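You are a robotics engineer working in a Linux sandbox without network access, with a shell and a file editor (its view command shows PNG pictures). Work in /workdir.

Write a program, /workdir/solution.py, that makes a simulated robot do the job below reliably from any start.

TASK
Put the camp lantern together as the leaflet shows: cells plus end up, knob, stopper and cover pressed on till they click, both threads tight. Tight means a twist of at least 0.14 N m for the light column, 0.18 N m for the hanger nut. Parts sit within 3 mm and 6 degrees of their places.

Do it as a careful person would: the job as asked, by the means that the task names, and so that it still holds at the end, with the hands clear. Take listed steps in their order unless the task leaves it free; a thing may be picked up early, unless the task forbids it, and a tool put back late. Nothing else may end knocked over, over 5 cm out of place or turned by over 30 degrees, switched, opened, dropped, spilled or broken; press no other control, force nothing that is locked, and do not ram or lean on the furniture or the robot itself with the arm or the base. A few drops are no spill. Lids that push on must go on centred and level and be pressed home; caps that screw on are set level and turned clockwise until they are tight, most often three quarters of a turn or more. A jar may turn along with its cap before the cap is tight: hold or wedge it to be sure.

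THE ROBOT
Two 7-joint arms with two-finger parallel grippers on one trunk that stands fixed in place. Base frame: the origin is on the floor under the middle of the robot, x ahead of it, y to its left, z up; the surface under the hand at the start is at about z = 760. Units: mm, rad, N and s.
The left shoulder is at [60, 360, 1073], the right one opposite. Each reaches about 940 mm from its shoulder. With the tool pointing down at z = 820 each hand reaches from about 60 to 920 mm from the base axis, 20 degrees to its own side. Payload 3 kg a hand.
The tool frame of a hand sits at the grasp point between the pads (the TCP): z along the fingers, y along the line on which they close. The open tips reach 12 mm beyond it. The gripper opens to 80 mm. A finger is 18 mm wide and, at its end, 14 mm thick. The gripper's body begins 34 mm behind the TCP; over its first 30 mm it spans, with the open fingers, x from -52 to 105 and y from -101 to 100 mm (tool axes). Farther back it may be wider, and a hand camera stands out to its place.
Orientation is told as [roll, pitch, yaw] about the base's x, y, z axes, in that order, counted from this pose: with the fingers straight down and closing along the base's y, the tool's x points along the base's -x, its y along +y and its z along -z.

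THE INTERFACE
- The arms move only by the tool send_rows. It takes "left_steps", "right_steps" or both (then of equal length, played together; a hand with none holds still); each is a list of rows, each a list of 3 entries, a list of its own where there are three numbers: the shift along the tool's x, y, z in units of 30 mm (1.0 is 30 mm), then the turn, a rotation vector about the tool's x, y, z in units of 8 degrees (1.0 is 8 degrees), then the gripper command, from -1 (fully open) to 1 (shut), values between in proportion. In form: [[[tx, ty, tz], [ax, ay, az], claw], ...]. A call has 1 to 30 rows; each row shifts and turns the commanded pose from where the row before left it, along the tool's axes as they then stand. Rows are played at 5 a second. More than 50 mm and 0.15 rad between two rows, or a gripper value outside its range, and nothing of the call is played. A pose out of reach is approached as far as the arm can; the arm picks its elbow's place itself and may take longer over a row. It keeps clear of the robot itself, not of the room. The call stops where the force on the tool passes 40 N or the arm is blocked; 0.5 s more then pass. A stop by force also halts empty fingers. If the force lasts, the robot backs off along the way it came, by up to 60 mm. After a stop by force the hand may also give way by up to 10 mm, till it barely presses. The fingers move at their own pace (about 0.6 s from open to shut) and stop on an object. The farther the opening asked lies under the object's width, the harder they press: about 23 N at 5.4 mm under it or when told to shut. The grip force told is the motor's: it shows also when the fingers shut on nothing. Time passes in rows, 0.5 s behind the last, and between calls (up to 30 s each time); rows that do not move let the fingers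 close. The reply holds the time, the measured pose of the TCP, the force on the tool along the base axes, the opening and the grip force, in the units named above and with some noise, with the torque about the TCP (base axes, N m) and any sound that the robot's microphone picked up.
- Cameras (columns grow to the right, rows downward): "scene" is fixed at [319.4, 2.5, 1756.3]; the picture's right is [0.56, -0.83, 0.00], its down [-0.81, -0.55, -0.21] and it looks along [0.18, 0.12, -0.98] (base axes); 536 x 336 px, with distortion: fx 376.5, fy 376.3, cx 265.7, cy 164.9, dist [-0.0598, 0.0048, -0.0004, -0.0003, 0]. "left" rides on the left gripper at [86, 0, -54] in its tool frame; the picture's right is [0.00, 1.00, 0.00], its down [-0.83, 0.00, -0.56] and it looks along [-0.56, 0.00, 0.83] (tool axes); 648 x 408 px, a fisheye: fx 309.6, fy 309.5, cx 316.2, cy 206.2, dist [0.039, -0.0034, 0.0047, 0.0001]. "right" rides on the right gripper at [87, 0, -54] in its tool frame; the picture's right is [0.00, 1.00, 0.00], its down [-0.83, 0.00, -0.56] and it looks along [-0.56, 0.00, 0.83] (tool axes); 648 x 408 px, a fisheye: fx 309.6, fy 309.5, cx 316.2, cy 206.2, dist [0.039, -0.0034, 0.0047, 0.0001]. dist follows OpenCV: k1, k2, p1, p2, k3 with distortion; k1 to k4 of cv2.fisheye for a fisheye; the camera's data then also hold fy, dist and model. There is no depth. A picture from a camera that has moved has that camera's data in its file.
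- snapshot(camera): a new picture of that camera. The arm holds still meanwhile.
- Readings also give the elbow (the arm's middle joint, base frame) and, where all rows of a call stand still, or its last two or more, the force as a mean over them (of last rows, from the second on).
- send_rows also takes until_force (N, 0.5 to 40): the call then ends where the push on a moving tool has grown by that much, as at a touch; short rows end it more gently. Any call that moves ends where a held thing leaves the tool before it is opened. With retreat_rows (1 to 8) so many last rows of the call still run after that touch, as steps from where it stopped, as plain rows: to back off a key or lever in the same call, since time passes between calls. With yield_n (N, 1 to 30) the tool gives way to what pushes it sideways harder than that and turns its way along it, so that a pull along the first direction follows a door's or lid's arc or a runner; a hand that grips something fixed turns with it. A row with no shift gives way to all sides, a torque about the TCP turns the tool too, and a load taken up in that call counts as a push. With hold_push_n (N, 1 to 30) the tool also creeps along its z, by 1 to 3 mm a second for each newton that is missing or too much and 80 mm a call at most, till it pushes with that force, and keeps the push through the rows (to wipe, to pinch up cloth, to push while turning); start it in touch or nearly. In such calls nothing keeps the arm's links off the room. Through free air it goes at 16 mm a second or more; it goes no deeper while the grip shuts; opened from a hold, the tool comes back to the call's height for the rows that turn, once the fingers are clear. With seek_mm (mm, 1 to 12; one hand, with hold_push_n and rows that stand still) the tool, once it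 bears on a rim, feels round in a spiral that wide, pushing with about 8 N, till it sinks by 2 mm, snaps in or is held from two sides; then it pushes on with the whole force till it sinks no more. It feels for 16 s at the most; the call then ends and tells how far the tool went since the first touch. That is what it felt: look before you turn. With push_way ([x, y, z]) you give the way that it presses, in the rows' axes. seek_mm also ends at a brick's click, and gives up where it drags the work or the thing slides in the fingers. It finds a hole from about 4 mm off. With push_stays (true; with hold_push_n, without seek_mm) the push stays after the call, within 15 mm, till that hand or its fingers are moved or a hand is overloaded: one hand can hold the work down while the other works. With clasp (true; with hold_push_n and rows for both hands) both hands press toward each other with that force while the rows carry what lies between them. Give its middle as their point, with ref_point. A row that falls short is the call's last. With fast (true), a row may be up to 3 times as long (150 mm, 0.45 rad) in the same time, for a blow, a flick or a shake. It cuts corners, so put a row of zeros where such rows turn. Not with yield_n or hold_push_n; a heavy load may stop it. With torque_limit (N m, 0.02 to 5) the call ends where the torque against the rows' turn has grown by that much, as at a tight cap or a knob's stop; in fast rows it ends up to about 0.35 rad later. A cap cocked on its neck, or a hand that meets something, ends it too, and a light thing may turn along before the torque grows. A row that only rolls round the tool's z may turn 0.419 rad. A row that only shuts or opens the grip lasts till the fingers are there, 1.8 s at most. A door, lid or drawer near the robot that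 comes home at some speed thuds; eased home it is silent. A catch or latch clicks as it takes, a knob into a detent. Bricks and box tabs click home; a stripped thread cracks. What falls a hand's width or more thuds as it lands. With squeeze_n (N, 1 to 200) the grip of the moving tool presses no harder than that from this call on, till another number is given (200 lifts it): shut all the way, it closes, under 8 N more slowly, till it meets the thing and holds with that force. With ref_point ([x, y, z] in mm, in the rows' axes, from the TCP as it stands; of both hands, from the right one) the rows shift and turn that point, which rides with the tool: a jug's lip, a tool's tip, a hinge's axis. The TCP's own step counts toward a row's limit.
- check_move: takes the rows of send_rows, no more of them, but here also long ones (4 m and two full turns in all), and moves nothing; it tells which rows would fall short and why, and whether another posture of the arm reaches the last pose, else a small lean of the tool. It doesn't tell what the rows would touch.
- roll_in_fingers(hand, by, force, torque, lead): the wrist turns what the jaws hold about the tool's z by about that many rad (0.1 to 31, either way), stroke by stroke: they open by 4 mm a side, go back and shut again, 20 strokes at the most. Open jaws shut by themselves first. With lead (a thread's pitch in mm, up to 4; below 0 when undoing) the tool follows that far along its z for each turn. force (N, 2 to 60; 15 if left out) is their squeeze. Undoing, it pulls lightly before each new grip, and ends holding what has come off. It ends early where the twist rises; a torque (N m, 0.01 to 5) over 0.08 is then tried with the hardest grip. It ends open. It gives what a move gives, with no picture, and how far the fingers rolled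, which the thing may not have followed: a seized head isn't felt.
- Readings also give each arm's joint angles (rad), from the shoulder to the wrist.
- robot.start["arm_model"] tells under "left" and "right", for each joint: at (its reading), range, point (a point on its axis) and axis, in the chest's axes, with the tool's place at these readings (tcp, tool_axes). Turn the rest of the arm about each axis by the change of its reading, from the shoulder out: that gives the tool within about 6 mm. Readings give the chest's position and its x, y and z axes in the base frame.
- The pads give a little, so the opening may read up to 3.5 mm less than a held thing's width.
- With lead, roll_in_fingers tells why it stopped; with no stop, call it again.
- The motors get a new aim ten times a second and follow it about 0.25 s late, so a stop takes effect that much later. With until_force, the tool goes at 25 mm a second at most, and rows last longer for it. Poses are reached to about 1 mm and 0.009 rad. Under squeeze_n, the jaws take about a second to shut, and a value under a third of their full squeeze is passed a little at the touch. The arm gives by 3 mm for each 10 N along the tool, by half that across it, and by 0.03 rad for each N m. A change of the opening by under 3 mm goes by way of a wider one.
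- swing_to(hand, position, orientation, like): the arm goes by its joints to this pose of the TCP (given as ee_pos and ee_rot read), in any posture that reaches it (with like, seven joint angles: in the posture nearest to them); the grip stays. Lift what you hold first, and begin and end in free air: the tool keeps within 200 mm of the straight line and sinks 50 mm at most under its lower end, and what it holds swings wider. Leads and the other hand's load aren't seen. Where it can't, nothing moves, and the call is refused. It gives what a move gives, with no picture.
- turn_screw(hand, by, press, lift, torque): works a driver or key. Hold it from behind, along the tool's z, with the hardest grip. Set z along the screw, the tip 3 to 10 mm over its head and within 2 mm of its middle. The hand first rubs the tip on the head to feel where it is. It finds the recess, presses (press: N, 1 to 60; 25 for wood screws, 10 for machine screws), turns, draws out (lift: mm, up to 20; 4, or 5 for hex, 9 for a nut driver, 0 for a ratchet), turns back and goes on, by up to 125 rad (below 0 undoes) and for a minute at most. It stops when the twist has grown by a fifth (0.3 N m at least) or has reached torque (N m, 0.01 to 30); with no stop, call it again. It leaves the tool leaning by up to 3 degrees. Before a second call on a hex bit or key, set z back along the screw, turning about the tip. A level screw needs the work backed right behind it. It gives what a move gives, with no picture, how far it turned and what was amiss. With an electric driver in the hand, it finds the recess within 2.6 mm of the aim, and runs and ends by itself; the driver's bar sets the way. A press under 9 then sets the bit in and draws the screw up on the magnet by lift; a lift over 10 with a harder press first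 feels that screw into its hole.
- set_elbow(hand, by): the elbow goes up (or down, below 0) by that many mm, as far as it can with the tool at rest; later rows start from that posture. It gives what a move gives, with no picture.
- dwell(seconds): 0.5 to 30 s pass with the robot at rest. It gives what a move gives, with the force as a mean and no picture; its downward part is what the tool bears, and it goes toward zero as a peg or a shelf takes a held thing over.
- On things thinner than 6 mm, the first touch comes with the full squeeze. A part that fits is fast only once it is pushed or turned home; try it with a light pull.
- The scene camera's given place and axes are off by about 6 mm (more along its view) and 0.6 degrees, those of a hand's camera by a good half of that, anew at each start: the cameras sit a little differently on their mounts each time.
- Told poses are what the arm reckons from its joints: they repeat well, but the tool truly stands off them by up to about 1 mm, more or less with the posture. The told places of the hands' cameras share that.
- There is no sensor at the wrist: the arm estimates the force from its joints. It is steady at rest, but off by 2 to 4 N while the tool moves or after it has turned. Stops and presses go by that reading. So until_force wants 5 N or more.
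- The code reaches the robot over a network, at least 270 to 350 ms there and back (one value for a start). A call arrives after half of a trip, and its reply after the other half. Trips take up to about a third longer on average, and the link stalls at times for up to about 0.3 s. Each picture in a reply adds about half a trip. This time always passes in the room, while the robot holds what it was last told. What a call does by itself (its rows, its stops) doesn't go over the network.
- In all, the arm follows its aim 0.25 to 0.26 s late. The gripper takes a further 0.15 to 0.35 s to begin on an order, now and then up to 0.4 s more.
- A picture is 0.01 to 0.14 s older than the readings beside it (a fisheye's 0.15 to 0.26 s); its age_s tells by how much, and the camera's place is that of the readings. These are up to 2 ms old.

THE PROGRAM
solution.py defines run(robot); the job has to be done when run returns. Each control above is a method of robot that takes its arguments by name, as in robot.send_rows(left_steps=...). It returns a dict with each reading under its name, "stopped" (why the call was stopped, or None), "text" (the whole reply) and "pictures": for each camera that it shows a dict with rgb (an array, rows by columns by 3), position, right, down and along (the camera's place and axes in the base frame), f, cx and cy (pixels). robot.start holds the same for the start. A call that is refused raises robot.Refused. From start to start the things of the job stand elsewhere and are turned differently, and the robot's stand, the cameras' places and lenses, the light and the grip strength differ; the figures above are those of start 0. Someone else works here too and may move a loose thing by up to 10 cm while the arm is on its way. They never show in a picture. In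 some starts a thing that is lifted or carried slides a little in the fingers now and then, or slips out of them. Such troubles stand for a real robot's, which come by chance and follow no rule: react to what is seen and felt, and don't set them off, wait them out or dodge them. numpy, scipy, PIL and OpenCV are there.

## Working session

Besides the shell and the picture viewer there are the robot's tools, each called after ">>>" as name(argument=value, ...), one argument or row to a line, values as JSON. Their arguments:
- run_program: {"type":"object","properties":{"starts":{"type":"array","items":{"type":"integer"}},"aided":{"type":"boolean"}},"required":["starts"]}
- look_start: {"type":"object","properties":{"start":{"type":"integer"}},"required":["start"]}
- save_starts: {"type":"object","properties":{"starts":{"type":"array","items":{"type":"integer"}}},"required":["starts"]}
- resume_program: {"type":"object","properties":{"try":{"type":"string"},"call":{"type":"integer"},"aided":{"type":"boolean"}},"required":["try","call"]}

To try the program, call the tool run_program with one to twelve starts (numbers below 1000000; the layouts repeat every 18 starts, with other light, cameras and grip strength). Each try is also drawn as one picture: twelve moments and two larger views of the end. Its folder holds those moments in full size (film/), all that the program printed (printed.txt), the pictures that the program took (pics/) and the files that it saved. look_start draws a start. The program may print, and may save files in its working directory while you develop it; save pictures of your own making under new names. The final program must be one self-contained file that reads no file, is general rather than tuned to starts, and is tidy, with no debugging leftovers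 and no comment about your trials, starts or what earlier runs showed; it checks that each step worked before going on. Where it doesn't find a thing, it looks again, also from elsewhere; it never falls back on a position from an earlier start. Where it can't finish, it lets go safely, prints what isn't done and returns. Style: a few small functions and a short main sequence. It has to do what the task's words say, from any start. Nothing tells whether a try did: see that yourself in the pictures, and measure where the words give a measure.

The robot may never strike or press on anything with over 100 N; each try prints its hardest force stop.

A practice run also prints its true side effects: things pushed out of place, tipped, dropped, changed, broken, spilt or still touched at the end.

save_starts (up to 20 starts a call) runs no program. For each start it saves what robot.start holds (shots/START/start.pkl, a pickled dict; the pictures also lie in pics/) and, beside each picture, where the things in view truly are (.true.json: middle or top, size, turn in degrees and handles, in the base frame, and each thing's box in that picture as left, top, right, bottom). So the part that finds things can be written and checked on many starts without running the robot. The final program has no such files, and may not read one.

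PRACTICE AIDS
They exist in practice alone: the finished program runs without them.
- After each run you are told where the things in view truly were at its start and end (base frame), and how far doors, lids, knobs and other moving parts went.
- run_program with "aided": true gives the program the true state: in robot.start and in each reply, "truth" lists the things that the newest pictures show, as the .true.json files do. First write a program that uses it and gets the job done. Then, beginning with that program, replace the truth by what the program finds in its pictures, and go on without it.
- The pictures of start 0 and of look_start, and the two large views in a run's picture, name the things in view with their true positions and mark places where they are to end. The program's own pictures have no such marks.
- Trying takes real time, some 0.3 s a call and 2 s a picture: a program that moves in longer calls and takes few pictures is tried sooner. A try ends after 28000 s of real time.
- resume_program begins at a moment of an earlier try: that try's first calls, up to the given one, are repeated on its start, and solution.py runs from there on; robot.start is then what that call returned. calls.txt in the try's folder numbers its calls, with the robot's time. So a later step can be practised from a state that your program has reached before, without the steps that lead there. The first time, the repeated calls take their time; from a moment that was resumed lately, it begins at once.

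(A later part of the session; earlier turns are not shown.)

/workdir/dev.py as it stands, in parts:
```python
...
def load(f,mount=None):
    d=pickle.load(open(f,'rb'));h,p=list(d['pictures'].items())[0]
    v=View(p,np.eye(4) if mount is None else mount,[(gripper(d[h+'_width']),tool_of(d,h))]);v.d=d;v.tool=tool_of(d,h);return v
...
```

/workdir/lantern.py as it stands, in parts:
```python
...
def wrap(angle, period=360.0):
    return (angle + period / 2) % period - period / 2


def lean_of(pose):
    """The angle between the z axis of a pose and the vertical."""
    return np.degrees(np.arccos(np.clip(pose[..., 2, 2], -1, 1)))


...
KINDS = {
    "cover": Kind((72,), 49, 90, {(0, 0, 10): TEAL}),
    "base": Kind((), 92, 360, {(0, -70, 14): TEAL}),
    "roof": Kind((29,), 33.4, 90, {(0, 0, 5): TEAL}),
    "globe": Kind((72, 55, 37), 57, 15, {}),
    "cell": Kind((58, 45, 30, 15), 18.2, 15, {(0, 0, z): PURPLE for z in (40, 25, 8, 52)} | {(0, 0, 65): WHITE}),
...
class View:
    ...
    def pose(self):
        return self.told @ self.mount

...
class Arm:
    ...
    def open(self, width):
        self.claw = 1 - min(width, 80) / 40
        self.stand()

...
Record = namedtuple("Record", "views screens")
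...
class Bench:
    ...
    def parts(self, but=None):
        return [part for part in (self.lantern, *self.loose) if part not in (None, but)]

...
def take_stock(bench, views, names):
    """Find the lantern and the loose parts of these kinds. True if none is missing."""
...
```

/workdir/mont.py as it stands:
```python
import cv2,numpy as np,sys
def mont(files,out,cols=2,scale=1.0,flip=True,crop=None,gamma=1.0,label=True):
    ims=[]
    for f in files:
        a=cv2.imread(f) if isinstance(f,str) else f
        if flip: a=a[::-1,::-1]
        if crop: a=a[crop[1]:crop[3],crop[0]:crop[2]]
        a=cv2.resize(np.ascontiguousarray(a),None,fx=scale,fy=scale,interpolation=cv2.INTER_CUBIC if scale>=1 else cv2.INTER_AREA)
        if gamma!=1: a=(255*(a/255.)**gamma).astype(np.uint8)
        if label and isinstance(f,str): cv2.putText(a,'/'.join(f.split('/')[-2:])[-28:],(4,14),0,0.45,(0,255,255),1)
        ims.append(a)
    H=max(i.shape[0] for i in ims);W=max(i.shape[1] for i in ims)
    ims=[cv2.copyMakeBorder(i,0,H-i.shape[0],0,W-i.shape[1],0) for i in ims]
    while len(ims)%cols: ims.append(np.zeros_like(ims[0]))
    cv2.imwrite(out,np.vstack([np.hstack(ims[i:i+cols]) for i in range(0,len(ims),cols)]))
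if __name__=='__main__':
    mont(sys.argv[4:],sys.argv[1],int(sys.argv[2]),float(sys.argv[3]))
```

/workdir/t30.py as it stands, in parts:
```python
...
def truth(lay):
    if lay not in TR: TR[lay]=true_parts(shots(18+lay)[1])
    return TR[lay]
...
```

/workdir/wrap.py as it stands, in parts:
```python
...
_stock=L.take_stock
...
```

```bash
cd /workdir; cat src/g_*.py
```

```text
# ---------------------------------------------------------------- the bench

class Bench:
    """The arms, and what is known of the things before them."""

    def __init__(self, robot):
        self.sounds, self.working = [], None
        self.arms = [Arm(robot, side, self.sounds) for side in ("left", "right")]
        self.ground, self.mat, self.racks = np.full(CELLS, MAT + 110, np.float32), None, None
        self.lantern, self.loose, self.done, self.slack = None, [], 0, False
        self.first, self.drags, self.ghosts, self.grips = Record([], []), 0, [], {}

    @property
    def snapped(self):
        """Whether a catch has taken, to judge by the last sound."""
        return self.sounds[-1:] == ["snap"]

    @property
    def sprung(self):
        """Whether a catch has come open, to judge by the last sound."""
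        return self.sounds[-1:] == ["pop"]

    def count_in(self, more):
        """Count one more part as put in, or one less."""
        self.done += more
        self.lantern.shape = lantern_shape(LEAFLET[:self.done])
        self.slack = more > 0 and LEAFLET[self.done - 1].hold == "thread"
        if more < 0 and LEAFLET[self.done].hold == "click":
            self.sounds.clear()

    def parts(self, but=None):
        return [part for part in (self.lantern, *self.loose) if part not in (None, but)]

    def relief(self, but=None):
        return Relief(self.ground, self.parts(but))


def rise_needed(bench, arm, poses, margin):
    """How far the hand and what it holds would have to rise from these poses to clear all within a margin."""
    points = hand_points(round(arm.width))
    if arm.part:
        points = np.vstack([points, apply(arm.held, hull_of(arm.part.shape))])
    return bench.relief(but=arm.part).rise(poses, points, margin)


def fly(bench, arm, goal):
    """Go to a pose over the top of all that is on the way."""
    arm.unwind()
    way = np.array([arm.pose] + arm.path(arm.pose, goal, 36))
    floor = way[:, 2, 3] + rise_needed(bench, arm, way, 18) + 25
    heights = np.maximum(way[:, 2, 3], ndimage.maximum_filter1d(floor, 3))
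    way[:, 2, 3] = np.minimum(np.maximum.accumulate(heights), np.maximum.accumulate(heights[::-1])[::-1])
    arm.move(way[0], *way, way[-1], goal)


def travel(bench, arm, goal):
    """Go to a pose, with the other arm out of the way."""
    for other in bench.arms:
        if other is not arm and norm(place_of(other.pose) - place_of(other.rest)) > 20:
            fly(bench, other, other.rest)
    bench.working = arm
    fly(bench, arm, goal)


def peek(bench, arm, point, headings, pitch=0, distance=190, subject=None):
    """Look at a point from one of the headings, as nearly as reach and room allow."""
    options = list(product(enumerate(headings), (0, -12, -24, -36, 15)))
    poses = np.array([sight(point, heading, pitch + more, distance) for (_, heading), more in options])
    lifts = (bench.relief().rise(poses, hand_points(80), 18) + 25).clip(0)
    poses[:, 2, 3] += lifts
    costs = arm.effort(poses) / 2 + lifts / 80 + [rank / 4 + abs(more) / 30 for (rank, _), more in options]
    for k, eye in enumerate(apply(poses, [CAMERA])[:, 0]) if subject else ():
        corners = apply(subject.pose, hull_of(subject.shape))[::3]
        costs[k] += 3 * np.any([screened(solids, apply(inv(pose), eye), apply(inv(pose), corners))
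                                for solids, pose in screens_of(bench.parts(but=subject))], 0).mean()
    if not np.isfinite(costs.min()):
        return []
    arm.claw = -1.0
    travel(bench, arm, poses[costs.argmin()])
    return [arm.look()]


def calibrate(bench, arm, part, views):
    """Find how the camera sits on its mount, from views all round a large part."""
    point, close = apply(part.pose, part.shape.solids[0].z1 * UP), []
    for heading, pitch in ((100, 0), (35, 25), (-30, -5), (-100, 15)):
        heading = arm.easy_heading(point) + heading * arm.sign
        close += peek(bench, arm, point, (heading, heading - 20, heading + 20), pitch, 200)
    if len(close) < 3 or fit_mount(part.shape, part.pose, close + views).support < 0.6:
        arm.mount[:] = np.eye(4)
        raise Trouble(f"the {arm.side} camera could not be calibrated on the {part.name}")
    arm.calibrated = True


def leads(bench, name):
    """The poses at which parts of a kind were last seen. One that slipped over its seat may have dropped right in."""
    poses = [part.pose for part in bench.parts() if part.name == name and part not in bench.ghosts]
    for part in bench.loose:
        if part.name == name and part.slipped is not None:
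            seat = bench.lantern.pose @ LEAFLET[bench.done].seat
            poses += [seat] * bool(norm(place_of(part.slipped - seat)[:2]) < 10)
    return poses


def doubt(bench, part):
    """What speaks against a find: that it is far from where its like was last, or where a close look showed none."""
    poses = [pose for old in bench.parts() if old.name == part.name for pose in (old.pose, old.slipped) if pose is not None]
    distance = min([norm(place_of(pose - part.pose)[:2]) for pose in poses] or [0])
    return min(distance / 2000, 0.15) + 0.1 * sum(ghost.name == part.name and ghost.is_at(part.pose, 10) for ghost in bench.ghosts)


def take_stock(bench, views, names):
    """Find the lantern and the loose parts of these kinds. True if none is missing."""
    scan, parts, complete = Scan(views, bench.first), [], True
    for name in names:
        count = sum(step.name == name for step in LEAFLET[bench.done:]) + (name == "base")
        shape = lantern_shape(LEAFLET[:bench.done]) if name == "base" else SHAPES[name]
        found = scan.find(name, shape, count, parts, "rod" in names and name != "base", leads(bench, name)) if count else []
        found.sort(key=lambda entry: doubt(bench, entry[1]) - entry[0])
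        parts += [part for _, part in found[:count]]
        complete &= len(found) >= count
    for part in parts:
        part.pose = straightened(part.shape, part.pose)
        part.bed(scan.mat)
    bench.lantern = next((part for part in parts if part.name == "base"), None)
    bench.loose = [part for part in parts if part is not bench.lantern]
    bench.mat = scan.mat
    if "rod" in names:
        slim = [part for part in parts if part.name in ("cell", "rod")]
        bench.racks = grown(heights_of(slim), 12) > 0 if bench.racks is None else bench.racks
        bench.ground = scan.ground(parts)
    return complete


def sweep(bench, arm, x, y, heading):
    """Views of an arm's half of the bench, from places that are shifted and turned by so much."""
    spots = [(690, 300), (690, 60), (460, 60), (460, 300)]
    return [view for ahead, aside in spots
            for view in peek(bench, arm, (ahead + x, 30 + arm.sign * (aside + y), MAT), (heading * arm.sign, 0), 12, 340)]


def survey(bench):
    """Look over the whole bench and find everything; look again from elsewhere while something is missing."""
    views = []
    for offsets in ((0, 0, 0), (70, 40, 25), (-60, 70, -25)):
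        for arm in sorted(bench.arms, key=lambda arm: arm is not bench.working):
            views += sweep(bench, arm, *offsets)
        if not all(arm.calibrated for arm in bench.arms):
            take_stock(bench, views, ("cover", "base", "roof"))
            for arm in bench.arms[::-1]:
                if not arm.calibrated and bench.parts():
                    part = min(bench.parts(), key=lambda part: norm(part.middle - [520, 300 * arm.sign, MAT]) + 400 * (part is bench.lantern))
                    calibrate(bench, arm, part, [view for view in views if view.mount is arm.mount])
        if take_stock(bench, views, KINDS):
            break
    if not bench.lantern:
        raise Trouble("the lantern's base is not in sight")
    if not bench.first.views:
        bench.first = Record(views, screens_of(bench.parts()))


def best_attitude(bench, part, views, screens):
    """From afar the stopper looks much the same whichever side is up: try all sides on the close views."""
    shape, spot = part.shape, shift(*part.middle[:2], MAT if bench.mat[cell_of(part.middle)] else TABLE)
    poses = [search(shape, spot @ pose, views, spot, grid(7.5, 7.5, 0, 0, 0, 0, pitch=1.5), screens)
             for upright in (True, False) for pose in attitudes(part.name, shape, upright)]
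    poses.sort(key=lambda pose: -evidence(shape, pose, views, screens))
    poses = [locate(Part(part.name, shape, pose), views, screens, 3) for pose in [part.pose] + poses[:6]]
    return max(poses, key=lambda pose: evidence(shape, pose, views, screens))


def is_reversed(cell, views, screens):
    """Whether the views show a cell's ends the other way round than its pose. Only the minus end is purple."""
    vote = 0
    for view, (z, side) in product(views, ((0, -1), (height_of(cell.shape), 1))):
        ring = apply(cell.pose, outline(disc(3.5, z), 2.0)[0] + z * UP)
        facing = side * cell.pose[:3, 2] @ unit(place_of(view.pose) - ring.mean(0))
        if facing > 0.3 and view.shows(ring, screens).all():
            red, green, blue = np.log(sample(view.rgb, view.project(ring)[None])[0] + 8).T
            vote += side * facing * np.sign(np.median((red + blue) / 2 - green) - 0.12)
    return vote > 0


def measure(bench, part, views):
    """Fit a loose part to close views of it."""
    shape, screens = part.shape, screens_of(bench.parts(but=part))
    pose = best_attitude(bench, part, views, screens) if part.name == "stopper" else locate(part, views, screens, 7.5)
    pose = straightened(shape, pose)
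    spread = [3, 3, 3, 1, 1, 3] if lean_of(pose) > 0.5 else [3, 3, 0.25, 0.02, 0.02, 3]
    pose = refine(shape, pose, views, shift(*apply(pose, height_of(shape) / 2 * UP)), spread, screens).pose
    if evidence(shape, pose, views, screens) < 0.15:
        bench.ghosts.append(part)
        raise Trouble(f"the {part.name} is not where it was seen")
    period = KINDS[part.name].period
    spin = step_of(inv(part.pose) @ pose)[5]
    part.pose = pose @ turn(z=(wrap(spin, period) if period > 15 else 0) - spin)
    if part.name == "cell" and is_reversed(part, views, screens):
        part.turn_over()
    part.bed(bench.mat)


def track(bench, views):
    """Fit the lantern to close views of it. It may have been pushed or turned a little."""
    lantern, fits = bench.lantern, []
    screens = screens_of(part for part in bench.loose if part is not bench.working.part)
    for spin in (0, -8, 8, -16, 16, -24, -32, -40, -48, -56):
        pose = lantern.pose @ turn(z=spin)
        fits.append(refit(lantern.shape, pose, views, pose, [3, 3, 1, 0.02, 0.02, 3], screens, grid(7.5, 7.5, 3, 0, 0, 4.5, pitch=1.5)))
        if fits[-1].support > 0.6:
            break
    best = max(fits, key=lambda fit: fit.support)
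    if best.support < 0.45:
        raise Trouble("the lantern is not where it was seen")
    lantern.pose = best.pose


def check_hold(bench, arm, view):
    """Measure how the held part sits in the fingers. It may have slid or swung."""
    part, pose = arm.part, arm.pose @ arm.held
    axes, across = arm.pose.copy(), arm.pose[:3, 1]
    axes[:3, 2] = unit(pose[:3, 2] - across * (across @ pose[:3, 2]))
    axes[:3, 0] = np.cross(across, axes[:3, 2])
    swing = np.ptp(hull_of(part.shape), axis=0).max() / 45
    spin = 3 if part.name in ("cover", "roof") else 0.5
    fit = refit(part.shape, pose, [view], axes, [0.35, 0.3, 1, 0.3, swing, spin], screens_of(bench.parts(but=part)),
                grid(0, 0, 9, 0, 0, spin), grid(0, 0, 9, 0, 9, spin), grid(4, 0, 9, 0, 9, spin))
    arm.held = inv(arm.pose) @ fit.pose
    view.screens.append((part.shape.solids, fit.pose))
```

```bash
cd /workdir; cat src/h_*.py src/i_*.py
```

```text
# ---------------------------------------------------------------- the work

THREAD_TRAVEL, STROKE = 4.2, 285
# How high a threaded part is held, the twist that counts as tight (N m), and a grip (N) that slips at well over that.
THREADS = {"column": (69, 0.14, 24), "nut": (19, 0.18, 27)}
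# Where to aim in turn, along and across the camera's line of sight, while a part does not find its guide.
AIMS = ((0, 0), (1, 0), (-1, 0), (0, 1), (0, -1), (2, 0), (-2, 0), (1.2, 1.2), (-1.2, -1.2), (1.2, -1.2), (-1.2, 1.2))
# The parts by which the lantern can be pressed together.
PRESSERS = ("knob", "stopper", "cover", "globe", "roof")


def take(bench, plan):
    """Look at a part from two sides, grip it and lift it. False if the look shows that the plan must change."""
    arm, part, opening = plan.arm, plan.part, opening_for(plan.part.name)
    tool = part.pose @ plan.grip
    side = -np.sign(arm.roll(tool) or 1)
    views = peek(bench, arm, part.middle, heading_of(tool) + side * np.array([65, -65, 95, -95, 40, -40]), subject=part)
    if not part.upright:
        views += peek(bench, arm, part.middle, bearing(part.pose[:2, 2]) + np.array([0, 180, 25, 205, -25, 155]), -20, subject=part)
    height = max(bench.relief().rise(tool, hand_points(width), 18) for width in (80, 10)) + 20
    travel(bench, arm, shift(z=height) @ tool)
    measure(bench, part, views + [arm.look()])
    tool, turned = part.pose @ plan.grip, norm(step_of(inv(tool) @ part.pose @ plan.grip)[3:])
    if turned > 20 or not np.isfinite(bench.relief(but=part).crowding(tool[None], opening)[0] + arm.effort(tool)):
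        return False
    arm.claw = 1 - opening / 40
    arm.move(shift(z=height - 8) @ tool)
    arm.move(shift(z=height - 12) @ tool)
    if not arm.feel(tool, 9) and arm.pose[2, 3] > tool[2, 3] + 3:
        arm.failed.append(tool)
        raise Trouble(f"the hand met something on its way to the {part.name}")
    arm.shut()
    if not arm.holds(part):
        bench.ghosts.append(part)
        raise Trouble(f"the fingers found no {part.name}")
    arm.part = part
    arm.held = nudge(step_of(inv(arm.pose) @ tool) * [1, 0, 1, 0, 1, 0]) @ inv(plan.grip)
    arm.rise(24, stride=8)
    return True


def offset(arm, seat):
    """Where the held part is, seen from its seat."""
    return place_of(inv(seat) @ arm.pose @ arm.held)


def line_up(arm, seat, height):
    """Bring the held part to rest just so high over its seat."""
    for more in (2, 1, 0.5, 0):
        arm.move(seat @ shift(z=height + more) @ inv(arm.held), stride=10, settle=3)
        if norm(offset(arm, seat)[:2]) < 0.3:
            break


def enter(bench, arm, step, sight_in):
    """Lower the held part into its guide. If it lands on the rim, look again and aim a little aside.
    Only a short part can feel round for the way in: a long one would swing in the fingers."""
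    depth = {"click": 0.5, "weight": -1.2, "thread": THREAD_TRAVEL + 0.2}[step.hold]
    short = norm(place_of(arm.held)) < 35

    def is_in():
        return offset(arm, seat)[2] < max(depth, 0) + 1.8 or step.hold == "click" and bench.snapped

    for aim in AIMS[:3 if short else None]:
        seat = shift(*apply(turn(z=heading_of(arm.pose)), (*aim, 0))) @ sight_in()
        line_up(arm, seat, step.guide + 1.5)
        for force in (5, 8):
            arm.feel(seat @ shift(z=depth) @ inv(arm.held), force, stride=4)
            if is_in():
                return
        if short:
            arm.stand(2, hold_push_n=6, seek_mm=4, push_way=(-arm.pose[2, :3]).tolist())
            if is_in():
                return
        arm.rise(step.guide + 5 - offset(arm, seat)[2], stride=8)
    arm.failed.append(seat @ inv(arm.held))
    raise Trouble(f"the {arm.part.name} does not go in")


def click(bench, arm):
    """Press till the catch is heard, if need be once more from higher up, then ease off to a light push."""
    for count in range(14):
        if bench.snapped or (arm.push > 18 and count > 6):
            break
        arm.rise(9 if arm.push > 18 else -1.5, stride=5)
    arm.rise(0.3 * (arm.push - 3))
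    return bench.snapped


def let_go(bench, arm, name):
    """Open the fingers, rise clear and look back."""
    arm.part = None
    arm.open(opening_for(name))
    clear = bench.relief().rise(arm.pose, hand_points(80), 18) + 30
    arm.move(shift(z=15) @ arm.pose, stride=8)
    arm.rise(max(clear, 70) - 15)
    arm.open(80)
    return arm.look()


def inspect(bench, arm, view):
    """How high over its seat the newest part is. If it is not there, it no longer counts as put in."""
    step, lantern, views = LEAFLET[bench.done - 1], bench.lantern, [view]
    shape, heights = SHAPES[step.name], np.outer(np.arange(-2, step.guide + 3, 0.5), [0, 0, 1, 0, 0, 0])
    for _ in range(2):
        track(bench, views)
        seat = lantern.pose @ step.seat
        screens = [(lantern_shape(LEAFLET[:bench.done - 1]).solids, lantern.pose), *screens_of(bench.loose)]
        pose = refit(shape, seat, views, seat, [0.5, 0.5, 2, 0.5, 0.5, 1], screens, heights).pose
        if evidence(shape, pose, views, screens) > 0.1:
            return (inv(seat) @ pose)[2, 3]
        views += peek(bench, arm, place_of(seat), heading_of(arm.pose) + np.array([60, -60, 100, -100]))
    bench.count_in(-1)
    raise Trouble(f"the {step.name} is not in its place")


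def fit(bench, plan, step):
    """Bring the held part to its seat, press it home if it clicks, let go and check it."""
    arm, part, lantern = plan.arm, plan.part, bench.lantern
    place, lift, views = inv(lantern.pose) @ plan.goal, lift_for(bench, step), []

    def sight_in():
        views.append(arm.look())
        check_hold(bench, arm, views[-1])
        track(bench, views[-2:])
        return lantern.pose @ place

    hover = hover_pose(part.name, plan.goal @ inv(arm.held), lift)
    extra = max(0, rise_needed(bench, arm, hover, 7) + 12)
    lift += extra
    travel(bench, arm, shift(z=extra) @ hover)
    seat = sight_in()
    arm.move(seat @ shift(z=lift) @ inv(arm.held), stride=25)
    arm.feel(seat @ shift(z=step.guide + 5) @ inv(arm.held), 9)
    if step.hold == "click":
        bench.sounds.clear()
    enter(bench, arm, step, sight_in)
    if step.hold == "click" and not click(bench, arm):
        bench.sounds.clear()
        raise Trouble(f"the {part.name} does not click")
    if step.name in PRESSERS and bench.sprung:
        click(bench, arm)
    bench.loose.remove(part)
    bench.count_in(1)
    bench.grips[step.name] = arm, place @ plan.grip
    height = inspect(bench, arm, let_go(bench, arm, step.name))
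    if height > 2.5 + THREAD_TRAVEL * bench.slack:
        print(f"The {part.name} is not home yet.")
        part.pose = lantern.pose @ place @ shift(z=height)
        bench.loose.append(part)
        bench.count_in(-1)


def revisit(bench, arm, name, grip):
    """Look at the lantern and bring the open fingers round one of its parts. `grip` is in the lantern's frame."""
    arm.claw = -1.0
    travel(bench, arm, shift(z=50) @ bench.lantern.pose @ grip)
    track(bench, [arm.look()])
    arm.open(opening_for(name))
    arm.held = inv(grip)
    if not arm.feel(shift(z=4) @ bench.lantern.pose @ grip, 9) and offset(arm, bench.lantern.pose)[2] > 7:
        raise Trouble(f"the hand met something on its way to the {name}")
    line_up(arm, bench.lantern.pose, -1)


def press_home(bench):
    """Press a catch that has sprung open till it clicks again."""
    name = [step.name for step in LEAFLET[:bench.done] if step.name in PRESSERS][-1]
    arm, grip = bench.grips[name]
    revisit(bench, arm, name, grip)
    arm.shut(5)
    arm.shut()
    clicked = click(bench, arm)
    track(bench, [let_go(bench, arm, name)])
    if not clicked:
        raise Trouble(f"the catch under the {name} does not click")


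def mean_twist(arm):
    """The mean twist on the wrist toward the end of a slow clockwise turn."""
    arm.spin(35, pace=4)
    return np.mean([(arm.spin(2.5), arm.twist)[1] for _ in range(12)])


def screw(bench):
    """Run the newest part down its thread with a grip so light that it slips at the end, then twist it tight, slowly.
    The wrist's own drag is measured over the same turn with open fingers."""
    step = LEAFLET[bench.done - 1]
    (height, needed, force), (arm, grip) = THREADS[step.name], bench.grips[step.name]
    revisit(bench, arm, step.name, step.seat @ shift(z=height) @ turn(z=heading_of(grip)) @ FINGERS_DOWN)

    def reach_back(wrist):
        arm.open(opening_for(step.name))
        arm.spin(arm.wrist - wrist)

    for strokes in (4, 0, 3):
        for _ in range(strokes):
            reach_back(145)
            arm.shut(4.5)
            arm.spin(STROKE)
        reach_back(95)
        idle = mean_twist(arm)
        reach_back(95)
        arm.shut(4.5)
        arm.shut(force)
        arm.rise(-1.2)
        if tight := mean_twist(arm) - idle > 0.75 * needed:
            break
    if inspect(bench, arm, let_go(bench, arm, step.name)) > 2.5 + 3 * bench.sprung or not tight:
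        raise Trouble(f"the {step.name} is not tight")
    bench.slack = False


def set_down(bench, arm, goal):
    """Set the held part down at a pose on the bench."""
    part = arm.part
    travel(bench, arm, shift(z=45) @ goal @ inv(arm.held))
    check_hold(bench, arm, arm.look())
    arm.move(shift(z=20) @ goal @ inv(arm.held), stride=15)
    arm.feel(shift(z=-4) @ goal @ inv(arm.held), 5, stride=3)
    part.pose = straightened(part.shape, arm.pose @ arm.held)
    return let_go(bench, arm, part.name)


def draw_base(bench, drag):
    """Set a fingertip into a well of the base and draw that to a better place."""
    arm, base = drag.arm, bench.lantern
    bench.drags += 1
    views = peek(bench, arm, base.middle, arm.easy_heading(base.middle) + np.array([0, 30, -30]), -12, 220)
    travel(bench, arm, shift(z=70) @ base.pose @ drag.hook)
    views.append(arm.look())
    base.pose = locate(base, views, screens_of(bench.loose), 7.5)
    track(bench, views)
    arm.held = inv(drag.hook)
    arm.move(shift(z=14) @ base.pose @ drag.hook, stride=25)
    line_up(arm, base.pose, 7)
    arm.feel(shift(z=-3) @ base.pose @ drag.hook, 5, stride=2)
    start = shift(z=0.7) @ arm.pose
    if offset(arm, base.pose)[2] < 2:
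        arm.feel(shift(*drag.move) @ start, 18)
    base.pose = dragged(base.pose, drag.well, place_of(arm.pose - start) * [1, 1, 0])[-1]
    arm.rise(80)
    track(bench, [arm.look()])


# ---------------------------------------------------------------- the job

def left_to_do(bench):
    return ([f"tighten the {LEAFLET[bench.done - 1].name}"] * bench.slack + ["press the catch home"] * bench.sprung
            + [f"put in the {step.name}" for step in LEAFLET[bench.done:]])


def advance(bench):
    """Make one move toward the finished lantern. Round the bare column, the cover is pressed home with the globe."""
    if bench.slack:
        return screw(bench)
    if bench.sprung and LEAFLET[bench.done - 1].name != "column":
        return press_home(bench)
    if bench.done == 0 and bench.drags < 4 and (drag := plan_drawing(bench)).arm:
        return draw_base(bench, drag)
    step = LEAFLET[bench.done]
    plan = next_move(bench, step)
    if not take(bench, plan):
        return
    if norm(place_of(plan.goal - bench.lantern.pose @ step.seat)) < 1:
        fit(bench, plan, step)
    else:
        measure(bench, plan.part, [set_down(bench, plan.arm, plan.goal)])


def put_away(bench, arm):
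    """Set the held part down where it came from, or else on a free spot."""
    part = arm.part
    spots = free_spots(bench, part, [place_of(bench.lantern.pose)])
    goals = np.array([part.pose] + [shift(*spot) @ turn(z=spin) for spot in spots for spin in range(0, 360, 45)])
    tools = goals @ inv(arm.held)
    costs = arm.effort(tools) + bench.relief(but=part).crowding(tools, opening_for(part.name))
    costs[0] = 50 if bench.racks[cell_of(part.middle)] or part.pose[2, 3] > MAT + 20 else 0
    set_down(bench, arm, goals[costs.argmin()])


def back_off(bench):
    """Put away what a hand holds, and lift both hands clear."""
    for arm in bench.arms:
        with suppress(Trouble):
            if arm.part:
                put_away(bench, arm)
        with suppress(Trouble):
            if arm.part:
                arm.feel(shift(z=-300) @ arm.pose, 6)
            arm.part = None
            arm.open(arm.width + 8)
            fly(bench, arm, arm.rest)


def work(bench):
    """Go on till all is done. After any trouble, clear the hands and look everything over anew."""
    troubles, known = [], False
    for _ in range(4 * len(LEAFLET)):
        try:
            if not known:
                survey(bench)
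                known = True
            advance(bench)
        except Trouble as trouble:
            print(f"Trouble: {trouble}.")
            troubles, known = troubles + [(bench.done, str(trouble))], False
            back_off(bench)
            if len(troubles) > 11 or troubles.count(troubles[-1]) > 3:
                return
        if not left_to_do(bench):
            return


def run(robot):
    bench = Bench(robot)
    work(bench)
    back_off(bench)
    print("Not done: " + ", ".join(left_to_do(bench)) if left_to_do(bench) else "The lantern is put together.")
```

```bash
cd /workdir; cat wrap.py; echo ------; cat ex.py; echo ------; cat e4.py; echo -----; cat t29.py; echo ----; cat t30.py; cat par.sh
```

```text
"""dev wrapper: logs what lantern.py does"""
import sys,time,pickle,os,functools,copy; sys.path.insert(0,'/workdir')
import numpy as np
import lantern as L
from lantern import *
np.set_printoptions(suppress=True,precision=1,linewidth=200)
NAMES={'lantern base':'base','purple cell':'cell','frosted globe':'globe','guard rod':'rod','lantern roof':'roof','dimmer knob':'knob','port stopper':'stopper','battery cover':'cover','light column':'column','hanger nut':'nut'}
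S=dict(t=0,n=0,truth=[],dump=0,text='')
def pp(T): return f'{np.round(T[:3,3],1)} y{bearing(T[:2,0]):.1f} l{lean_of(T):.1f}'
def note(*a):
    with open('log.txt','a') as f: print(*a,file=f)
def log(*a): note(f'[{S["n"]} {S["t"]:.0f}s]',*a)
class Enough(Exception): pass
def said(*a):
    print(f'[{S["n"]} {S["t"]:.0f}s]',*a,flush=True);log(*a)
    S['troubles']=S.get('troubles',0)+str(a[0]).startswith('Trouble')
    if S['troubles']>=S.get('most',4): raise Enough
L.print=said
class Spy:
    def __init__(s,r): s.r=r;s.start=r.start;s.Refused=r.Refused
    def __getattr__(s,k):
        def call(**kw):
            x=getattr(s.r,k)(**kw);S['n']+=1;S['t']=x.get('time',S['t'])
            if k=='snapshot': S['truth']=x.get('truth',[])
            else: S['text']=x['text'];S['last']=x
            if x.get('heard'): log('   HEARD',x['heard'])
            if x.get('stopped') and 'until_force' not in kw: log('   STOPPED',x['stopped'])
            if 'out of reach' in x['text']: log('   OUT OF REACH')
            return x
        return call
def true_of(part):
    c=[t for t in S['truth'] if NAMES.get(t['name'])==part.name]
    if not c: return ''
    m=apply(part.pose,[0,-16,19]) if part.name=='base' else apply(part.pose,[0,0,17]) if part.name=='nut' else part.middle
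    t=min(c,key=lambda t:norm(t['centre']-m));return f'| err {m-t["centre"]} yaw {t["yaw"]} tilt {t["tilt"]}'
def dump(tag,*things):
    S['dump']+=1;pickle.dump(things,open(f'd{S["n"]:04d}_{tag}.pkl','wb'))
def _get(v): d=dict(v.__dict__);d['rgb']=v.rgb.astype(np.uint8);return d
def _set(v,d): v.__dict__.update(d);v.rgb=v.rgb.astype(np.float32)
View.__getstate__=_get;View.__setstate__=_set
def _aget(a): d=dict(a.__dict__);d['robot']=None;return d
Arm.__getstate__=_aget
def _bget(b):
    d=dict(b.__dict__);d['first']=Record([],[]);d['ground']=(d['ground']-700).clip(0,255).astype(np.uint8);return d
def _bset(b,d): b.__dict__.update(d);b.ground=b.ground.astype(np.float32)+700
Bench.__getstate__=_bget;Bench.__setstate__=_bset
def hook(name,before=None,after=None):
    f=getattr(L,name)
    @functools.wraps(f)
    def g(*a,**k):
        t0=time.process_time();x=before(*a,**k) if before else None
        r=f(*a,**k)
        if after: after(r,x,time.process_time()-t0,*a,**k)
        return r
    setattr(L,name,g)
last={}
hook('evidence',after=lambda r,x,t,*a,**k:last.update(ev=r))
hook('refit',after=lambda r,x,t,*a,**k:last.update(fit=r))
hook('fit_mount',after=lambda r,x,t,sh,p,vs:log('mount',step_of(vs[0].mount).round(2).tolist(),'support %.2f'%r.support,len(vs)))
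def stock(r,x,t,b,vs,names):
    log('stock',r,'%.0fs cpu'%t)
    if 'rod' in names:
        dump('stock',b,vs)
        for p in b.parts(): note('      ',p.name,pp(p.pose),'%.2f'%getattr(p,'rated',0))
hook('take_stock',after=stock)
import fcntl,ctypes
_stock=L.take_stock
def gated(*a):
    while True:
        for k in (0,1):
            with open(f'/tmp/gate{k}','w') as f:
                try: fcntl.flock(f,fcntl.LOCK_EX|fcntl.LOCK_NB)
                except OSError: continue
                try: return _stock(*a)
                finally: ctypes.CDLL(None).malloc_trim(0)
        os.system('sleep 1')
L.take_stock=gated
_find=Scan.find
def find(s,*a):
    r=_find(s,*a)
    for q,p in r: p.rated=q
    return r
Scan.find=find
hook('plan_drawing',after=lambda r,x,t,b:log('drawing',r.arm and (r.arm.side,r.well,r.move,pp(dragged(b.lantern.pose,r.well,r.move)[-1])),'%.1f'%r.cost))
def nm(r,x,t,b,step):
    log(f'=== step {b.done} {step.name}: {r.part.name} {pp(r.part.pose)} {r.arm.side} tilt {lean_of(r.grip@FINGERS_DOWN):.0f} -> {pp(r.goal)} cost {r.cost:.1f} ({t:.0f}s)');dump('plan',b)
hook('next_move',after=nm)
def mb(b,p,vs): dump('measure_'+p.name,b,p,vs);return p.pose.copy()
hook('measure',mb,lambda r,x,t,b,p,vs:log('  measure',p.name,pp(p.pose),'moved',step_of(inv(x)@p.pose),'ev %.2f'%last['ev'],true_of(p)))
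def tb(b,vs): dump('track',b,vs);return b.lantern.pose.copy()
hook('track',tb,lambda r,x,t,b,vs:log('  track',pp(b.lantern.pose),'moved',step_of(inv(x)@b.lantern.pose),'sup %.2f'%last['fit'].support,true_of(b.lantern)))
def hb(b,a,v): dump('hold_'+a.part.name,b,a,v);return a.held.copy()
def ha(r,x,t,b,a,v):
    q=Part(a.part.name,a.part.shape,a.pose@a.held)
    log('  hold',a.part.name,'tip moved',(a.held-x)[:3,3],'turn',step_of(a.held@inv(x))[3:],'sup %.2f'%last['fit'].support,'w',a.width,true_of(q))
hook('check_hold',hb,ha)
hook('line_up',after=lambda r,x,t,a,seat,h:log('  lined',offset(a,seat)))
_feel=Arm.feel
def feel(a,goal,force,stride=5.0):
    r=_feel(a,goal,force,stride);log('  feel',force,'free' if r else 'TOUCH','short',(a.pose-goal)[:3,3],'F',np.array(S['last'][a.side+'_ft_force']));return r
Arm.feel=feel
hook('click',after=lambda r,x,t,b,a,*k:log('  click',r,'push',a.push))
hook('mean_twist',after=lambda r,x,t,a:log('  twist %.3f'%r,'wrist %.0f'%a.wrist,'N',S['last'][a.side+'_finger_force'],'push',a.push))
def ib(b,a,v): dump('inspect',b,a,v);return LEAFLET[b.done-1]
def ia(r,step,t,b,a,v):
    q=Part(step.name,SHAPES[step.name],b.lantern.pose@step.seat@shift(z=r))
    log('  inspect',step.name,'height %.1f'%r,'ev %.2f'%last['ev'],'sup %.2f'%last['fit'].support,true_of(q))
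hook('inspect',ib,ia)
def sb(b): log('=== screw');dump('screw',b)
hook('screw',sb)
def pb(b): log('=== press_home');dump('press',b)
hook('press_home',pb)
def run(robot):
    try: L.run(Spy(robot))
    except Enough: print('given up')
    log('end','cpu %.0f'%time.process_time())
------
"""experiment helpers for resumed runs"""
import sys,pickle,os,fcntl; sys.path.insert(0,'/workdir')
import wrap
from wrap import *
import lantern as L
def seed(path,robot):
    b=pickle.load(open('/workdir/'+path,'rb'))[0];spy=Spy(robot)
    for a in b.arms:
        a.robot=spy;a.note(robot.start);a.__dict__.setdefault('posture',list(a.joints))
    for k,v in dict(first_views=[],drags=0).items(): b.__dict__.setdefault(k,v)
    for p in b.loose: p.shape=SHAPES[p.name]
    b.lantern.shape=lantern_shape(LEAFLET[:b.done])
    S['last']=robot.start;S['t']=robot.start['time']
    return b,spy
def job():
    with open('/workdir/queue.txt','r+') as f:
        fcntl.flock(f,fcntl.LOCK_EX);l=f.read().split('\n');f.seek(0);f.truncate();f.write('\n'.join(l[1:]))
    print('JOB',l[0]);return l[0].split()
def st(a,tag,ref=None):
    x=S['last'];p=place_of(a.pose) if ref is None else place_of(a.pose)-ref
    log(tag,p,'h%.0f'%heading_of(a.pose),'l%.1f'%lean_of(a.pose@FINGERS_DOWN),'F',np.array(x[a.side+'_ft_force']),'T',x[a.side+'_ft_torque'],'w',a.width,'N',x[a.side+'_finger_force'],(x['stopped'] or '')[:70])
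def tr(spy,cam,*names):
    log('     ',[(t['name'][-6:],t['centre'],t['yaw'],t['tilt']) for t in spy.snapshot(camera=cam)['truth'] if any(n in t['name'] for n in names)])
------
"""experiment: let parts go in transit, then photograph the outcome"""
import sys; sys.path.insert(0,'/workdir')
from ex import *
import random
def run(robot):
    kind=job()[0];spy=Spy(robot);b=Bench(spy);S['most']=99
    rnd=random.Random(int(os.getcwd().split('start')[-1]) if 'start' in os.getcwd() else None)
    survey(b);first=list(b.first_views);firstparts=copy.deepcopy(b.parts())
    by={s.name:[t for t in LEAFLET if t.name==s.name] for s in LEAFLET}
    def shape(names): b.lantern.shape=lantern_shape([by[n][0] for n in names])
    if kind=='late':
        L.LEAFLET=(by['cover'][0],by['globe'][0])+tuple(s for s in LEAFLET if s.name not in('cover','globe'))
        try:
            for _ in range(6):
                if b.done<1 or rnd.random()<.4 and b.done<2: b.drags=9;advance(b)
        except Trouble as t: log('setup',t);back_off(b)
        todo=['rod','rod','rod','column','globe','nut','roof'];rnd.shuffle(todo)
    else:
        todo=['knob','stopper','cell','cell','cell','cover','nut'];rnd.shuffle(todo)
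    drops=[]
    for n in todo:
        try:
            step=rnd.choice(by[n]);plan=plan_fitting(b,step)
            if not plan.arm: log('no plan',n);continue
            if not take(b,plan): continue
            a=plan.arm
            lift=lift_for(b,step)+(max(0,188-height_of(b.lantern.shape)) if n in('rod','roof','nut','globe') else 0)
            goal=hover_pose(n,plan.goal@inv(a.held),lift)
            for o in b.arms:
                if o is not a and norm(place_of(o.pose)-place_of(o.rest))>20: fly(b,o,o.rest)
            got=[];mv=a.move;a.move=lambda *g,**k:got.extend(g);fly(b,a,goal);del a.move
            poses=[a.pose]
            for g in got: poses+=a.path(poses[-1],g,48)
            steps=steps_along(poses)[:30];k=rnd.randint(1,len(steps)-1)
            rows=[[(s[:3]/30).tolist(),(s[3:]/8).tolist(),1.0 if i<k-2 else 1-opening_for(n)/40] for i,s in enumerate(steps[:k+3])]
            a.note(spy.send_rows(**{a.side+'_steps':rows}));at=poses[min(k+1,len(poses)-1)]@a.held
            log('DROP',n,'row',k,'of',len(steps),pp(at));drops.append((n,at));b.loose.remove(plan.part);a.part=None;a.claw=-1.;a.rise(50)
        except Trouble as t:
            log('skip',n,t)
            for a in b.arms:
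                if a.part: b.loose.remove(a.part)
                a.part=None;a.open(80)
                with suppress(Trouble): a.rise(90)
    back_off(b)
    b.ground=np.full(CELLS,MAT+110,np.float32);b.surveys=0;views=[];truth={}
    def seen():
        for t in S['truth']:
            if t['name'] in NAMES: truth[t['name'],tuple(np.round(np.array(t['centre'])/4))]=t
    _look=Arm.look
    def look(a): v=_look(a);seen();return v
    Arm.look=look
    for a in b.arms: views+=sweep(b,a)
    b.ground[:]=MAT+70;close=[]
    for t in list(truth.values()):
        c=np.array(t['centre'],float);n=NAMES[t['name']]
        if any(p.name==n and norm((p.middle-c)[:2])<(20 if n=='base' else 6) for p in b.parts()) or any(p is not None and norm(c-p)<5 for p,_ in close) or n=='base' or norm(c[:2]-b.lantern.pose[:2,3])<5: continue
        log('FALLEN',n,t['centre'],t['yaw'],t['tilt'],t.get('size'))
        if t['tilt']<3 and n not in('rod','cell'): continue
        a=b.arms[0] if c[1]>0 else b.arms[1];vs=[]
        for h in (70,-70):
            with suppress(Trouble): vs+=peek(b,a,c,a.easy_heading(c)+np.array([h,h*.6]),5,220)
        close.append((c,vs))
    pickle.dump((b,first,firstparts,views,close,list(truth.values()),drops),open('fallen.pkl','wb'))
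    back_off(b)
-----
from t22 import *
for s in map(int,sys.argv[1:]):
    b0,views,close,T,drops,fp=case(s);b=pickle.load(open(f'found/f{s}.pkl','rb'));o=[]
    for c,vs in close:
        t=min(T,key=lambda t:norm(c-t['centre']));ps=[p for p in b.loose if p.name==NAMES[t['name']] and norm(mid(p)-c)<30]
        if not ps or len(vs)<2 or t['tilt']<3 and c[2]<810: continue
        p=min(ps,key=lambda p:norm(mid(p)-c));e0,l0=norm(mid(p)-c),lean_of(p.pose)
        try: L.measure(b,p,vs);r=''
        except Trouble: r=' REJECTED'
        ax=p.pose[:3,2];d=mid(p)-c
        o.append(f"{p.name} e{e0:.0f}>{norm(d):.1f}(ax{d@ax:.0f} z{d[2]:.0f}) l{l0:.0f}>{lean_of(p.pose):.0f}/{t['tilt']} v{wrap.last['ev']:.2f}{r}")
    print(s,'; '.join(o),flush=True)
----
from dev import *
import re
TR={}
def truth(lay):
    if lay not in TR: TR[lay]=true_parts(shots(18+lay)[1])
    return TR[lay]
if __name__=='__main__':
  for f in sorted(glob.glob(sys.argv[1])):
    s=int(re.search(r'start(\d+)',f)[1]);txt=open(f).read();m=re.search(r'cpu\n((?:       .*\n)+)',txt);o=[]
    for l in m[1].splitlines():
        n,x,y,z,yaw,lean,r=re.match(r'\s+(\w+) \[\s*(\S+)\s+(\S+)\s+(\S+)\s*\] y(\S+) l(\S+) (\S+)',l).groups();p=np.array([x,y,z],float)
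        e,t=min((norm((p-T[:3,3])[:2]),t) for k,T,t in truth(s%18) if k==n)
        if e>4 or float(r)<.36 or abs(float(lean)-t)>4: o.append(f'{n} e{e:.0f} l{lean}/{t} r{r}')
    print(s,s%18,len(m[1].splitlines()),'; '.join(o))
export OMP_NUM_THREADS=1 OPENBLAS_NUM_THREADS=1; (python3 $1 67 68 69 70 71 > o1.txt 2>&1 & python3 $1 72 73 75 76 80 81 > o2.txt 2>&1; wait); cat o1.txt o2.txt | cut -c1-${2:-220}
```

```bash
cd /workdir; cat t22.py; cat dev.py | head -60; ls runs | tail -30; ls runs/054_start69 | head -20; cat runs/054_start69/log.txt | head -30
```

```text
"""offline: find the let-go parts of run 054"""
import sys,time,copy
from dev import *
import wrap
L.print=print;wrap.log=lambda *a:None;wrap.note=lambda *a:None;wrap.dump=lambda *a:None
ORIG=L.LEAFLET
def case(s):
    b,first,firstparts,views,close,truth,drops=pickle.load(open(f'runs/054_start{s}/fallen.pkl','rb'))
    late='late' in open(f'runs/054_start{s}/printed.txt').read()
    by={t.name:t for t in ORIG}
    L.LEAFLET=(by['cover'],by['globe'])+tuple(t for t in ORIG if t.name not in('cover','globe')) if late else ORIG
    T=[]
    for t in truth:
        c=np.array(t['centre'],float)
        if not any(u['name']==t['name'] and norm(c-u['centre'])<6 for u in T): T.append(t)
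    b.first_views=first;b.first=Record(first,screens_of(firstparts));b.ghosts=[]
    for p in b.parts(): p.slipped=None
    for n,at in drops:
        p=Part(n,SHAPES[n],shift(z=3000)@at);p.slipped=at;b.loose.append(p);b.ghosts.append(p)
    return b,views,close,T,drops,firstparts
def mid(p): return apply(p.pose,[0,-16,19]) if p.name=='base' else apply(p.pose,[0,0,17]) if p.name=='nut' else p.middle
def report(s,b,T):
    o=[]
    for t in T:
        n=NAMES[t['name']]
        if any(x.name==n for x in L.LEAFLET[:b.done]): continue
        c=[p for p in b.parts() if p.name==n];p=min(c,key=lambda p:norm(mid(p)-t['centre'])) if c else None
        e=norm(mid(p)-t['centre']) if p else 999
        if e>4 or t['tilt']>3 or t['centre'][2]>HT[n]/2+770: o.append(f"{'MISS ' if e>8 else ''}{n}{np.int_(t['centre']).tolist()} t{t['tilt']}"+(f" e{e:.0f} l{lean_of(p.pose):.0f} r{p.rated:.2f}" if e<=8 else ''))
    for p in b.parts():
        if min([norm(mid(p)-t['centre']) for t in T if NAMES[t['name']]==p.name]+[99])>8: o.append(f'FALSE {p.name}{np.int_(mid(p)).tolist()} l{lean_of(p.pose):.0f} r{p.rated:.2f}')
    print(s,'; '.join(o),flush=True)
if __name__=='__main__':
    for s in map(int,sys.argv[1:]):
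        b,views,close,T,drops,_=case(s);t=time.time();L.take_stock(b,views,KINDS);report(s,b,T)
        pickle.dump(b,open(f'found/f{s}.pkl','wb'))
import pickle,sys
from lantern import *
import lantern as L
from mont import mont
np.set_printoptions(suppress=True,precision=2,linewidth=200)
def tool_of(d,h):
    T=shift(*d[h+'_ee_pos']);T[:3,:3]=Rotation.from_euler('xyz',d[h+'_ee_rot']).as_matrix()@FINGERS_DOWN[:3,:3];return T
def load(f,mount=None):
    d=pickle.load(open(f,'rb'));h,p=list(d['pictures'].items())[0]
    v=View(p,np.eye(4) if mount is None else mount,[(gripper(d[h+'_width']),tool_of(d,h))]);v.d=d;v.tool=tool_of(d,h);return v
def overlay(v,items,zoom=3,size=200,gamma=.75,centre=None):
    ms=[mark_edges(v,s,T,2) for s,T in items]
    c=np.vstack([m.pixels for m in ms]) if centre is None else np.array([centre])
    c=(c.min(0)+c.max(0))/2 if len(c) else v.centre
    o=c-size/2
    im=cv2.warpAffine(v.rgb,np.array([[zoom,0,-o[0]*zoom],[0,zoom,-o[1]*zoom]],float),(int(size*zoom),int(size*zoom)),flags=cv2.INTER_CUBIC)
    im=np.ascontiguousarray((255*(im.clip(0,255)/255)**gamma).astype(np.uint8)[...,::-1])
    for m in ms:
        if not len(m.points): continue
        off,w=nearest_edges(m,2)
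        for p,a,b in zip(m.pixels,off,w):
            cv2.circle(im,tuple(np.rint((p-o)*zoom).astype(int)),1,(0,255,0) if abs(a)<.7 and b>.4 else (0,0,255),-1)
    return im
def pp(T): return f'{np.round(T[:3,3],1)} yaw {bearing(T[:2,0]):.1f} lean {lean_of(T):.1f}'
def tune(name,shape,pose,views,dims):
    """dims: list of (label, fn(shape,delta)->shape); prints best delta"""
    out=[]
    for lab,fn in dims:
        ds=np.arange(-3,3.01,.25);sc=[]
        for d in ds:
            s=0
            for v in views:
                m=mark_edges(v,fn(shape,d),pose,1)
                if len(m.points):
                    g=m.strength[:,len(m.offsets)//2];s+=(g/(g+25)).sum()/len(g)
            sc.append(s)
        sc=np.array(sc);out.append('%s %+.2f (%.3f)'%(lab,ds[sc.argmax()],(sc.max()-np.median(sc))/len(views)))
    print('  ',name,'; '.join(out))
def ed(*mods):
    def fn(shape,d):
        S=[list(shape.solids),list(shape.rims)]
        for grp,i,fields in mods:
            s=S[grp][i];S[grp][i]=s._replace(**{f:getattr(s,f)+d for f in fields.split()})
        return Shape(tuple(S[0]),tuple(S[1]))
    return fn
from scipy.spatial import cKDTree
def fitdims(make,p0,sets,free_mount=False,prior=2.0,iters=6):
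    """sets: list of [pose, views, spread]; make(**p)->Shape"""
    p=dict(p0);keys=list(p)
    for it in range(iters):
        S=make(**p);rows=[];n=len(keys)+6*len(sets);reach=3 if it<2 else 2
        for k,(T,vs,sp) in enumerate(sets):
            for v in vs:
                m=mark_edges(v,S,T,reach)
                if not len(m.points): continue
                J=np.zeros((len(m.points),n));J[:,len(keys)+6*k:len(keys)+6*k+6]=drift(m,T,T);eye=apply(inv(T),place_of(v.pose))
                for j,key in enumerate(keys):
                    q=dict(p);q[key]+=.05;P,W=edges(make(**q),eye);d,i=cKDTree(np.c_[P,abs(W)*3]).query(np.c_[m.points,abs(edges(S,eye)[1][cKDTree(edges(S,eye)[0]).query(m.points)[1]])*3])
                    J[:,j]=np.where(d<.12,((v.project(apply(T,P[i]))-m.pixels)*m.normals).sum(1)/.05,0)
                rows.append((J,*nearest_edges(m,reach)))
048_start53
049_start53
050_start41
050_start48
051_start53
052_start54
052_start55
052_start57
052_start58
052_start59
052_start61
052_start62
052_start63
052_start64
052_start65
052_start66
052_start74
053_start54
054_start67
054_start68
054_start69
054_start70
054_start71
054_start72
054_start73
054_start75
054_start76
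054_start79
054_start80
054_start81
calls.txt
d0051_stock.pkl
d0057_measure_cell.pkl
d0070_measure_cell.pkl
d0083_measure_cell.pkl
d0096_measure_stopper.pkl
d0110_measure_knob.pkl
d0124_measure_cover.pkl
fallen.pkl
film
film.png
log.txt
pics
printed.txt
solution.py
[26 46s] stock True 14s cpu
[38 82s] mount [-1.58, 4.03, -2.39, -0.1, -0.16, -0.02] support 0.86 8
[51 111s] mount [-2.18, -0.86, -0.03, 0.06, -0.09, 0.1] support 0.87 8
[51 111s] stock True 44s cpu
       base [616.4  21.3 766. ] y76.1 l0.0 0.45
       cover [417.3 320.4 766. ] y46.5 l0.0 0.54
       roof [ 507.5 -271.9  765.7] y53.7 l4.8 0.48
       globe [496.5 -87.6 766. ] y0.6 l0.0 0.41
       cell [614.4 325.5 766. ] y0.0 l0.0 0.45
       cell [641.4 220.3 766. ] y0.0 l0.0 0.38
       cell [641.5 258.2 766. ] y0.0 l0.0 0.37
       cell [752.8 101.5 789.5] y0.5 l103.2 0.26
       stopper [399.2 -14.7 766. ] y58.7 l0.0 0.41
       knob [ 440.6 -176.8  766. ] y0.0 l0.0 0.43
       column [414.1  92.8 766. ] y0.0 l0.0 0.40
       nut [ 355.7 -165.1  778. ] y1.5 l83.2 0.35
       rod [641.2 -82.9 766. ] y0.0 l0.0 0.44
       rod [ 641.3 -197.1  766. ] y0.0 l0.0 0.43
       rod [ 641.3 -158.9  766. ] y0.0 l0.0 0.42
       rod [ 641.4 -120.8  766. ] y0.0 l0.0 0.42
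[57 152s]   measure cell [614.8 325.1 765.6] y0.0 l0.0 moved [ 0.4 -0.3 -0.4 -0.  -0.   0. ] ev 0.26 | err [-0.2 -0.9 -0.9] yaw -113.0 tilt 0
[60 157s]   feel 9 free short [-0.  -0.1 -0.4] F [ 0.1 -0.9  0.3]
[63 166s] DROP cell row 18 of 25 [628.4  61.9 829. ] y-131.2 l0.2
[70 179s]   measure cell [641.8 220.6 765.6] y0.0 l0.0 moved [ 0.3  0.3 -0.4 -0.  -0.  -0. ] ev 0.23 | err [-0.2 -0.4 -0.9] yaw -90.0 tilt 0
[73 184s]   feel 9 free short [ 0.4 -0.4  0.2] F [ 0.5 -0.1 -0.2]
[76 191s] DROP cell row 8 of 14 [641.9  91.9 829. ] y53.3 l0.0
[83 202s]   measure cell [641.7 258.4 765.6] y0.0 l0.0 moved [ 0.2  0.2 -0.4 -0.  -0.  -0. ] ev 0.23 | err [-0.3 -0.6 -0.9] yaw -90.0 tilt 0
[86 208s]   feel 9 free short [ 0.2  0.5 -0.2] F [ 0.1  0.6 -0.3]
[89 217s] DROP cell row 19 of 24 [641.8  58.9 829. ] y-147.5 l0.0
[96 228s]   measure stopper [399.7 -15.4 765.9] y58.3 l0.0 moved [-0.4 -0.8 -0.1 -0.   0.  -0.4] ev 0.25 | err [-0.3 -0.4  0.4] yaw 58.0 tilt 0
```

```bash
cd /workdir; cat > t31.py <<'E'
"""offline: first survey again on stock dumps"""
import sys,time,glob,re
from dev import *
import wrap
from t30 import truth
L.print=print;wrap.log=lambda *a:None;wrap.note=lambda *a:None;wrap.dump=lambda *a:None
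def first_dump(s):
    return sorted(glob.glob(f'runs/05[2-9]_start{s}/d*_stock.pkl'))[0]
def fresh(s):
    b,vs=pickle.load(open(first_dump(s),'rb'))
    b.first=Record([],[]);b.ghosts=[]
    for p in b.parts(): p.slipped=None
    b.loose=[p for p in b.loose if p.name in('cover','roof')];b.racks=None
    return b,vs
if __name__=='__main__':
  for s in map(int,sys.argv[1:]):
    b,vs=fresh(s);t0=time.time();ok=L.take_stock(b,vs,KINDS);o=[]
    for p in b.parts():
        e,t=min((norm((p.pose[:3,3]-T[:3,3])[:2]),t) for k,T,t in truth(s%18) if k==p.name)
        if e>4 or p.rated<.36 or abs(lean_of(p.pose)-t)>4: o.append(f'{p.name} e{e:.0f} l{lean_of(p.pose):.0f}/{t} r{p.rated:.2f}')
    print(s,s%18,ok,len(b.parts()),'%.0fs'%(time.time()-t0),'; '.join(o),flush=True)
E
export OMP_NUM_THREADS=1 OPENBLAS_NUM_THREADS=1; (python3 t31.py 69 57 > o1.txt 2>&1 & python3 t31.py 75 61 > o2.txt 2>&1; wait); cat o1.txt o2.txt; grep -n "def true_parts" -A14 dev.py
```

```text
69 15 True 16 45s cell e34 l79/76 r0.45; nut e1 l83/0 r0.35
57 3 True 16 41s globe e8 l12/12 r0.43; cell e26 l113/74 r0.44
75 3 True 16 41s globe e8 l12/12 r0.43; cell e26 l105/74 r0.43
61 7 True 16 40s cell e1 l0/0 r0.36; stopper e2 l0/90 r0.30
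83:def true_parts(things):
84-    out=[]
85-    for t in things:
86-        if t['name'] not in NAMES: continue
87-        k=NAMES[t['name']];T=shift(*t['centre'])@turn(z=t['yaw'])@shift(y=16*(k=='base'),z=-HT[k]/2)
88-        if any(k==a and norm(T[:3,3]-b[:3,3])<5 for a,b,_ in out): continue
89-        out.append((k,T,t['tilt']))
90-    return out
91-def survey_views(s):
92-    vs,th=shots(s);M=pickle.load(open('mounts.pkl','rb'))
93-    for v in vs: v.mount[:]=M[s,v.side]
94-    return [v for v in vs if v.tag=='survey'],true_parts(th)
95-class FakeRobot:
96-    start=pickle.load(open('/workdir/shots/0/start.pkl','rb'))
97-def found(s):
```

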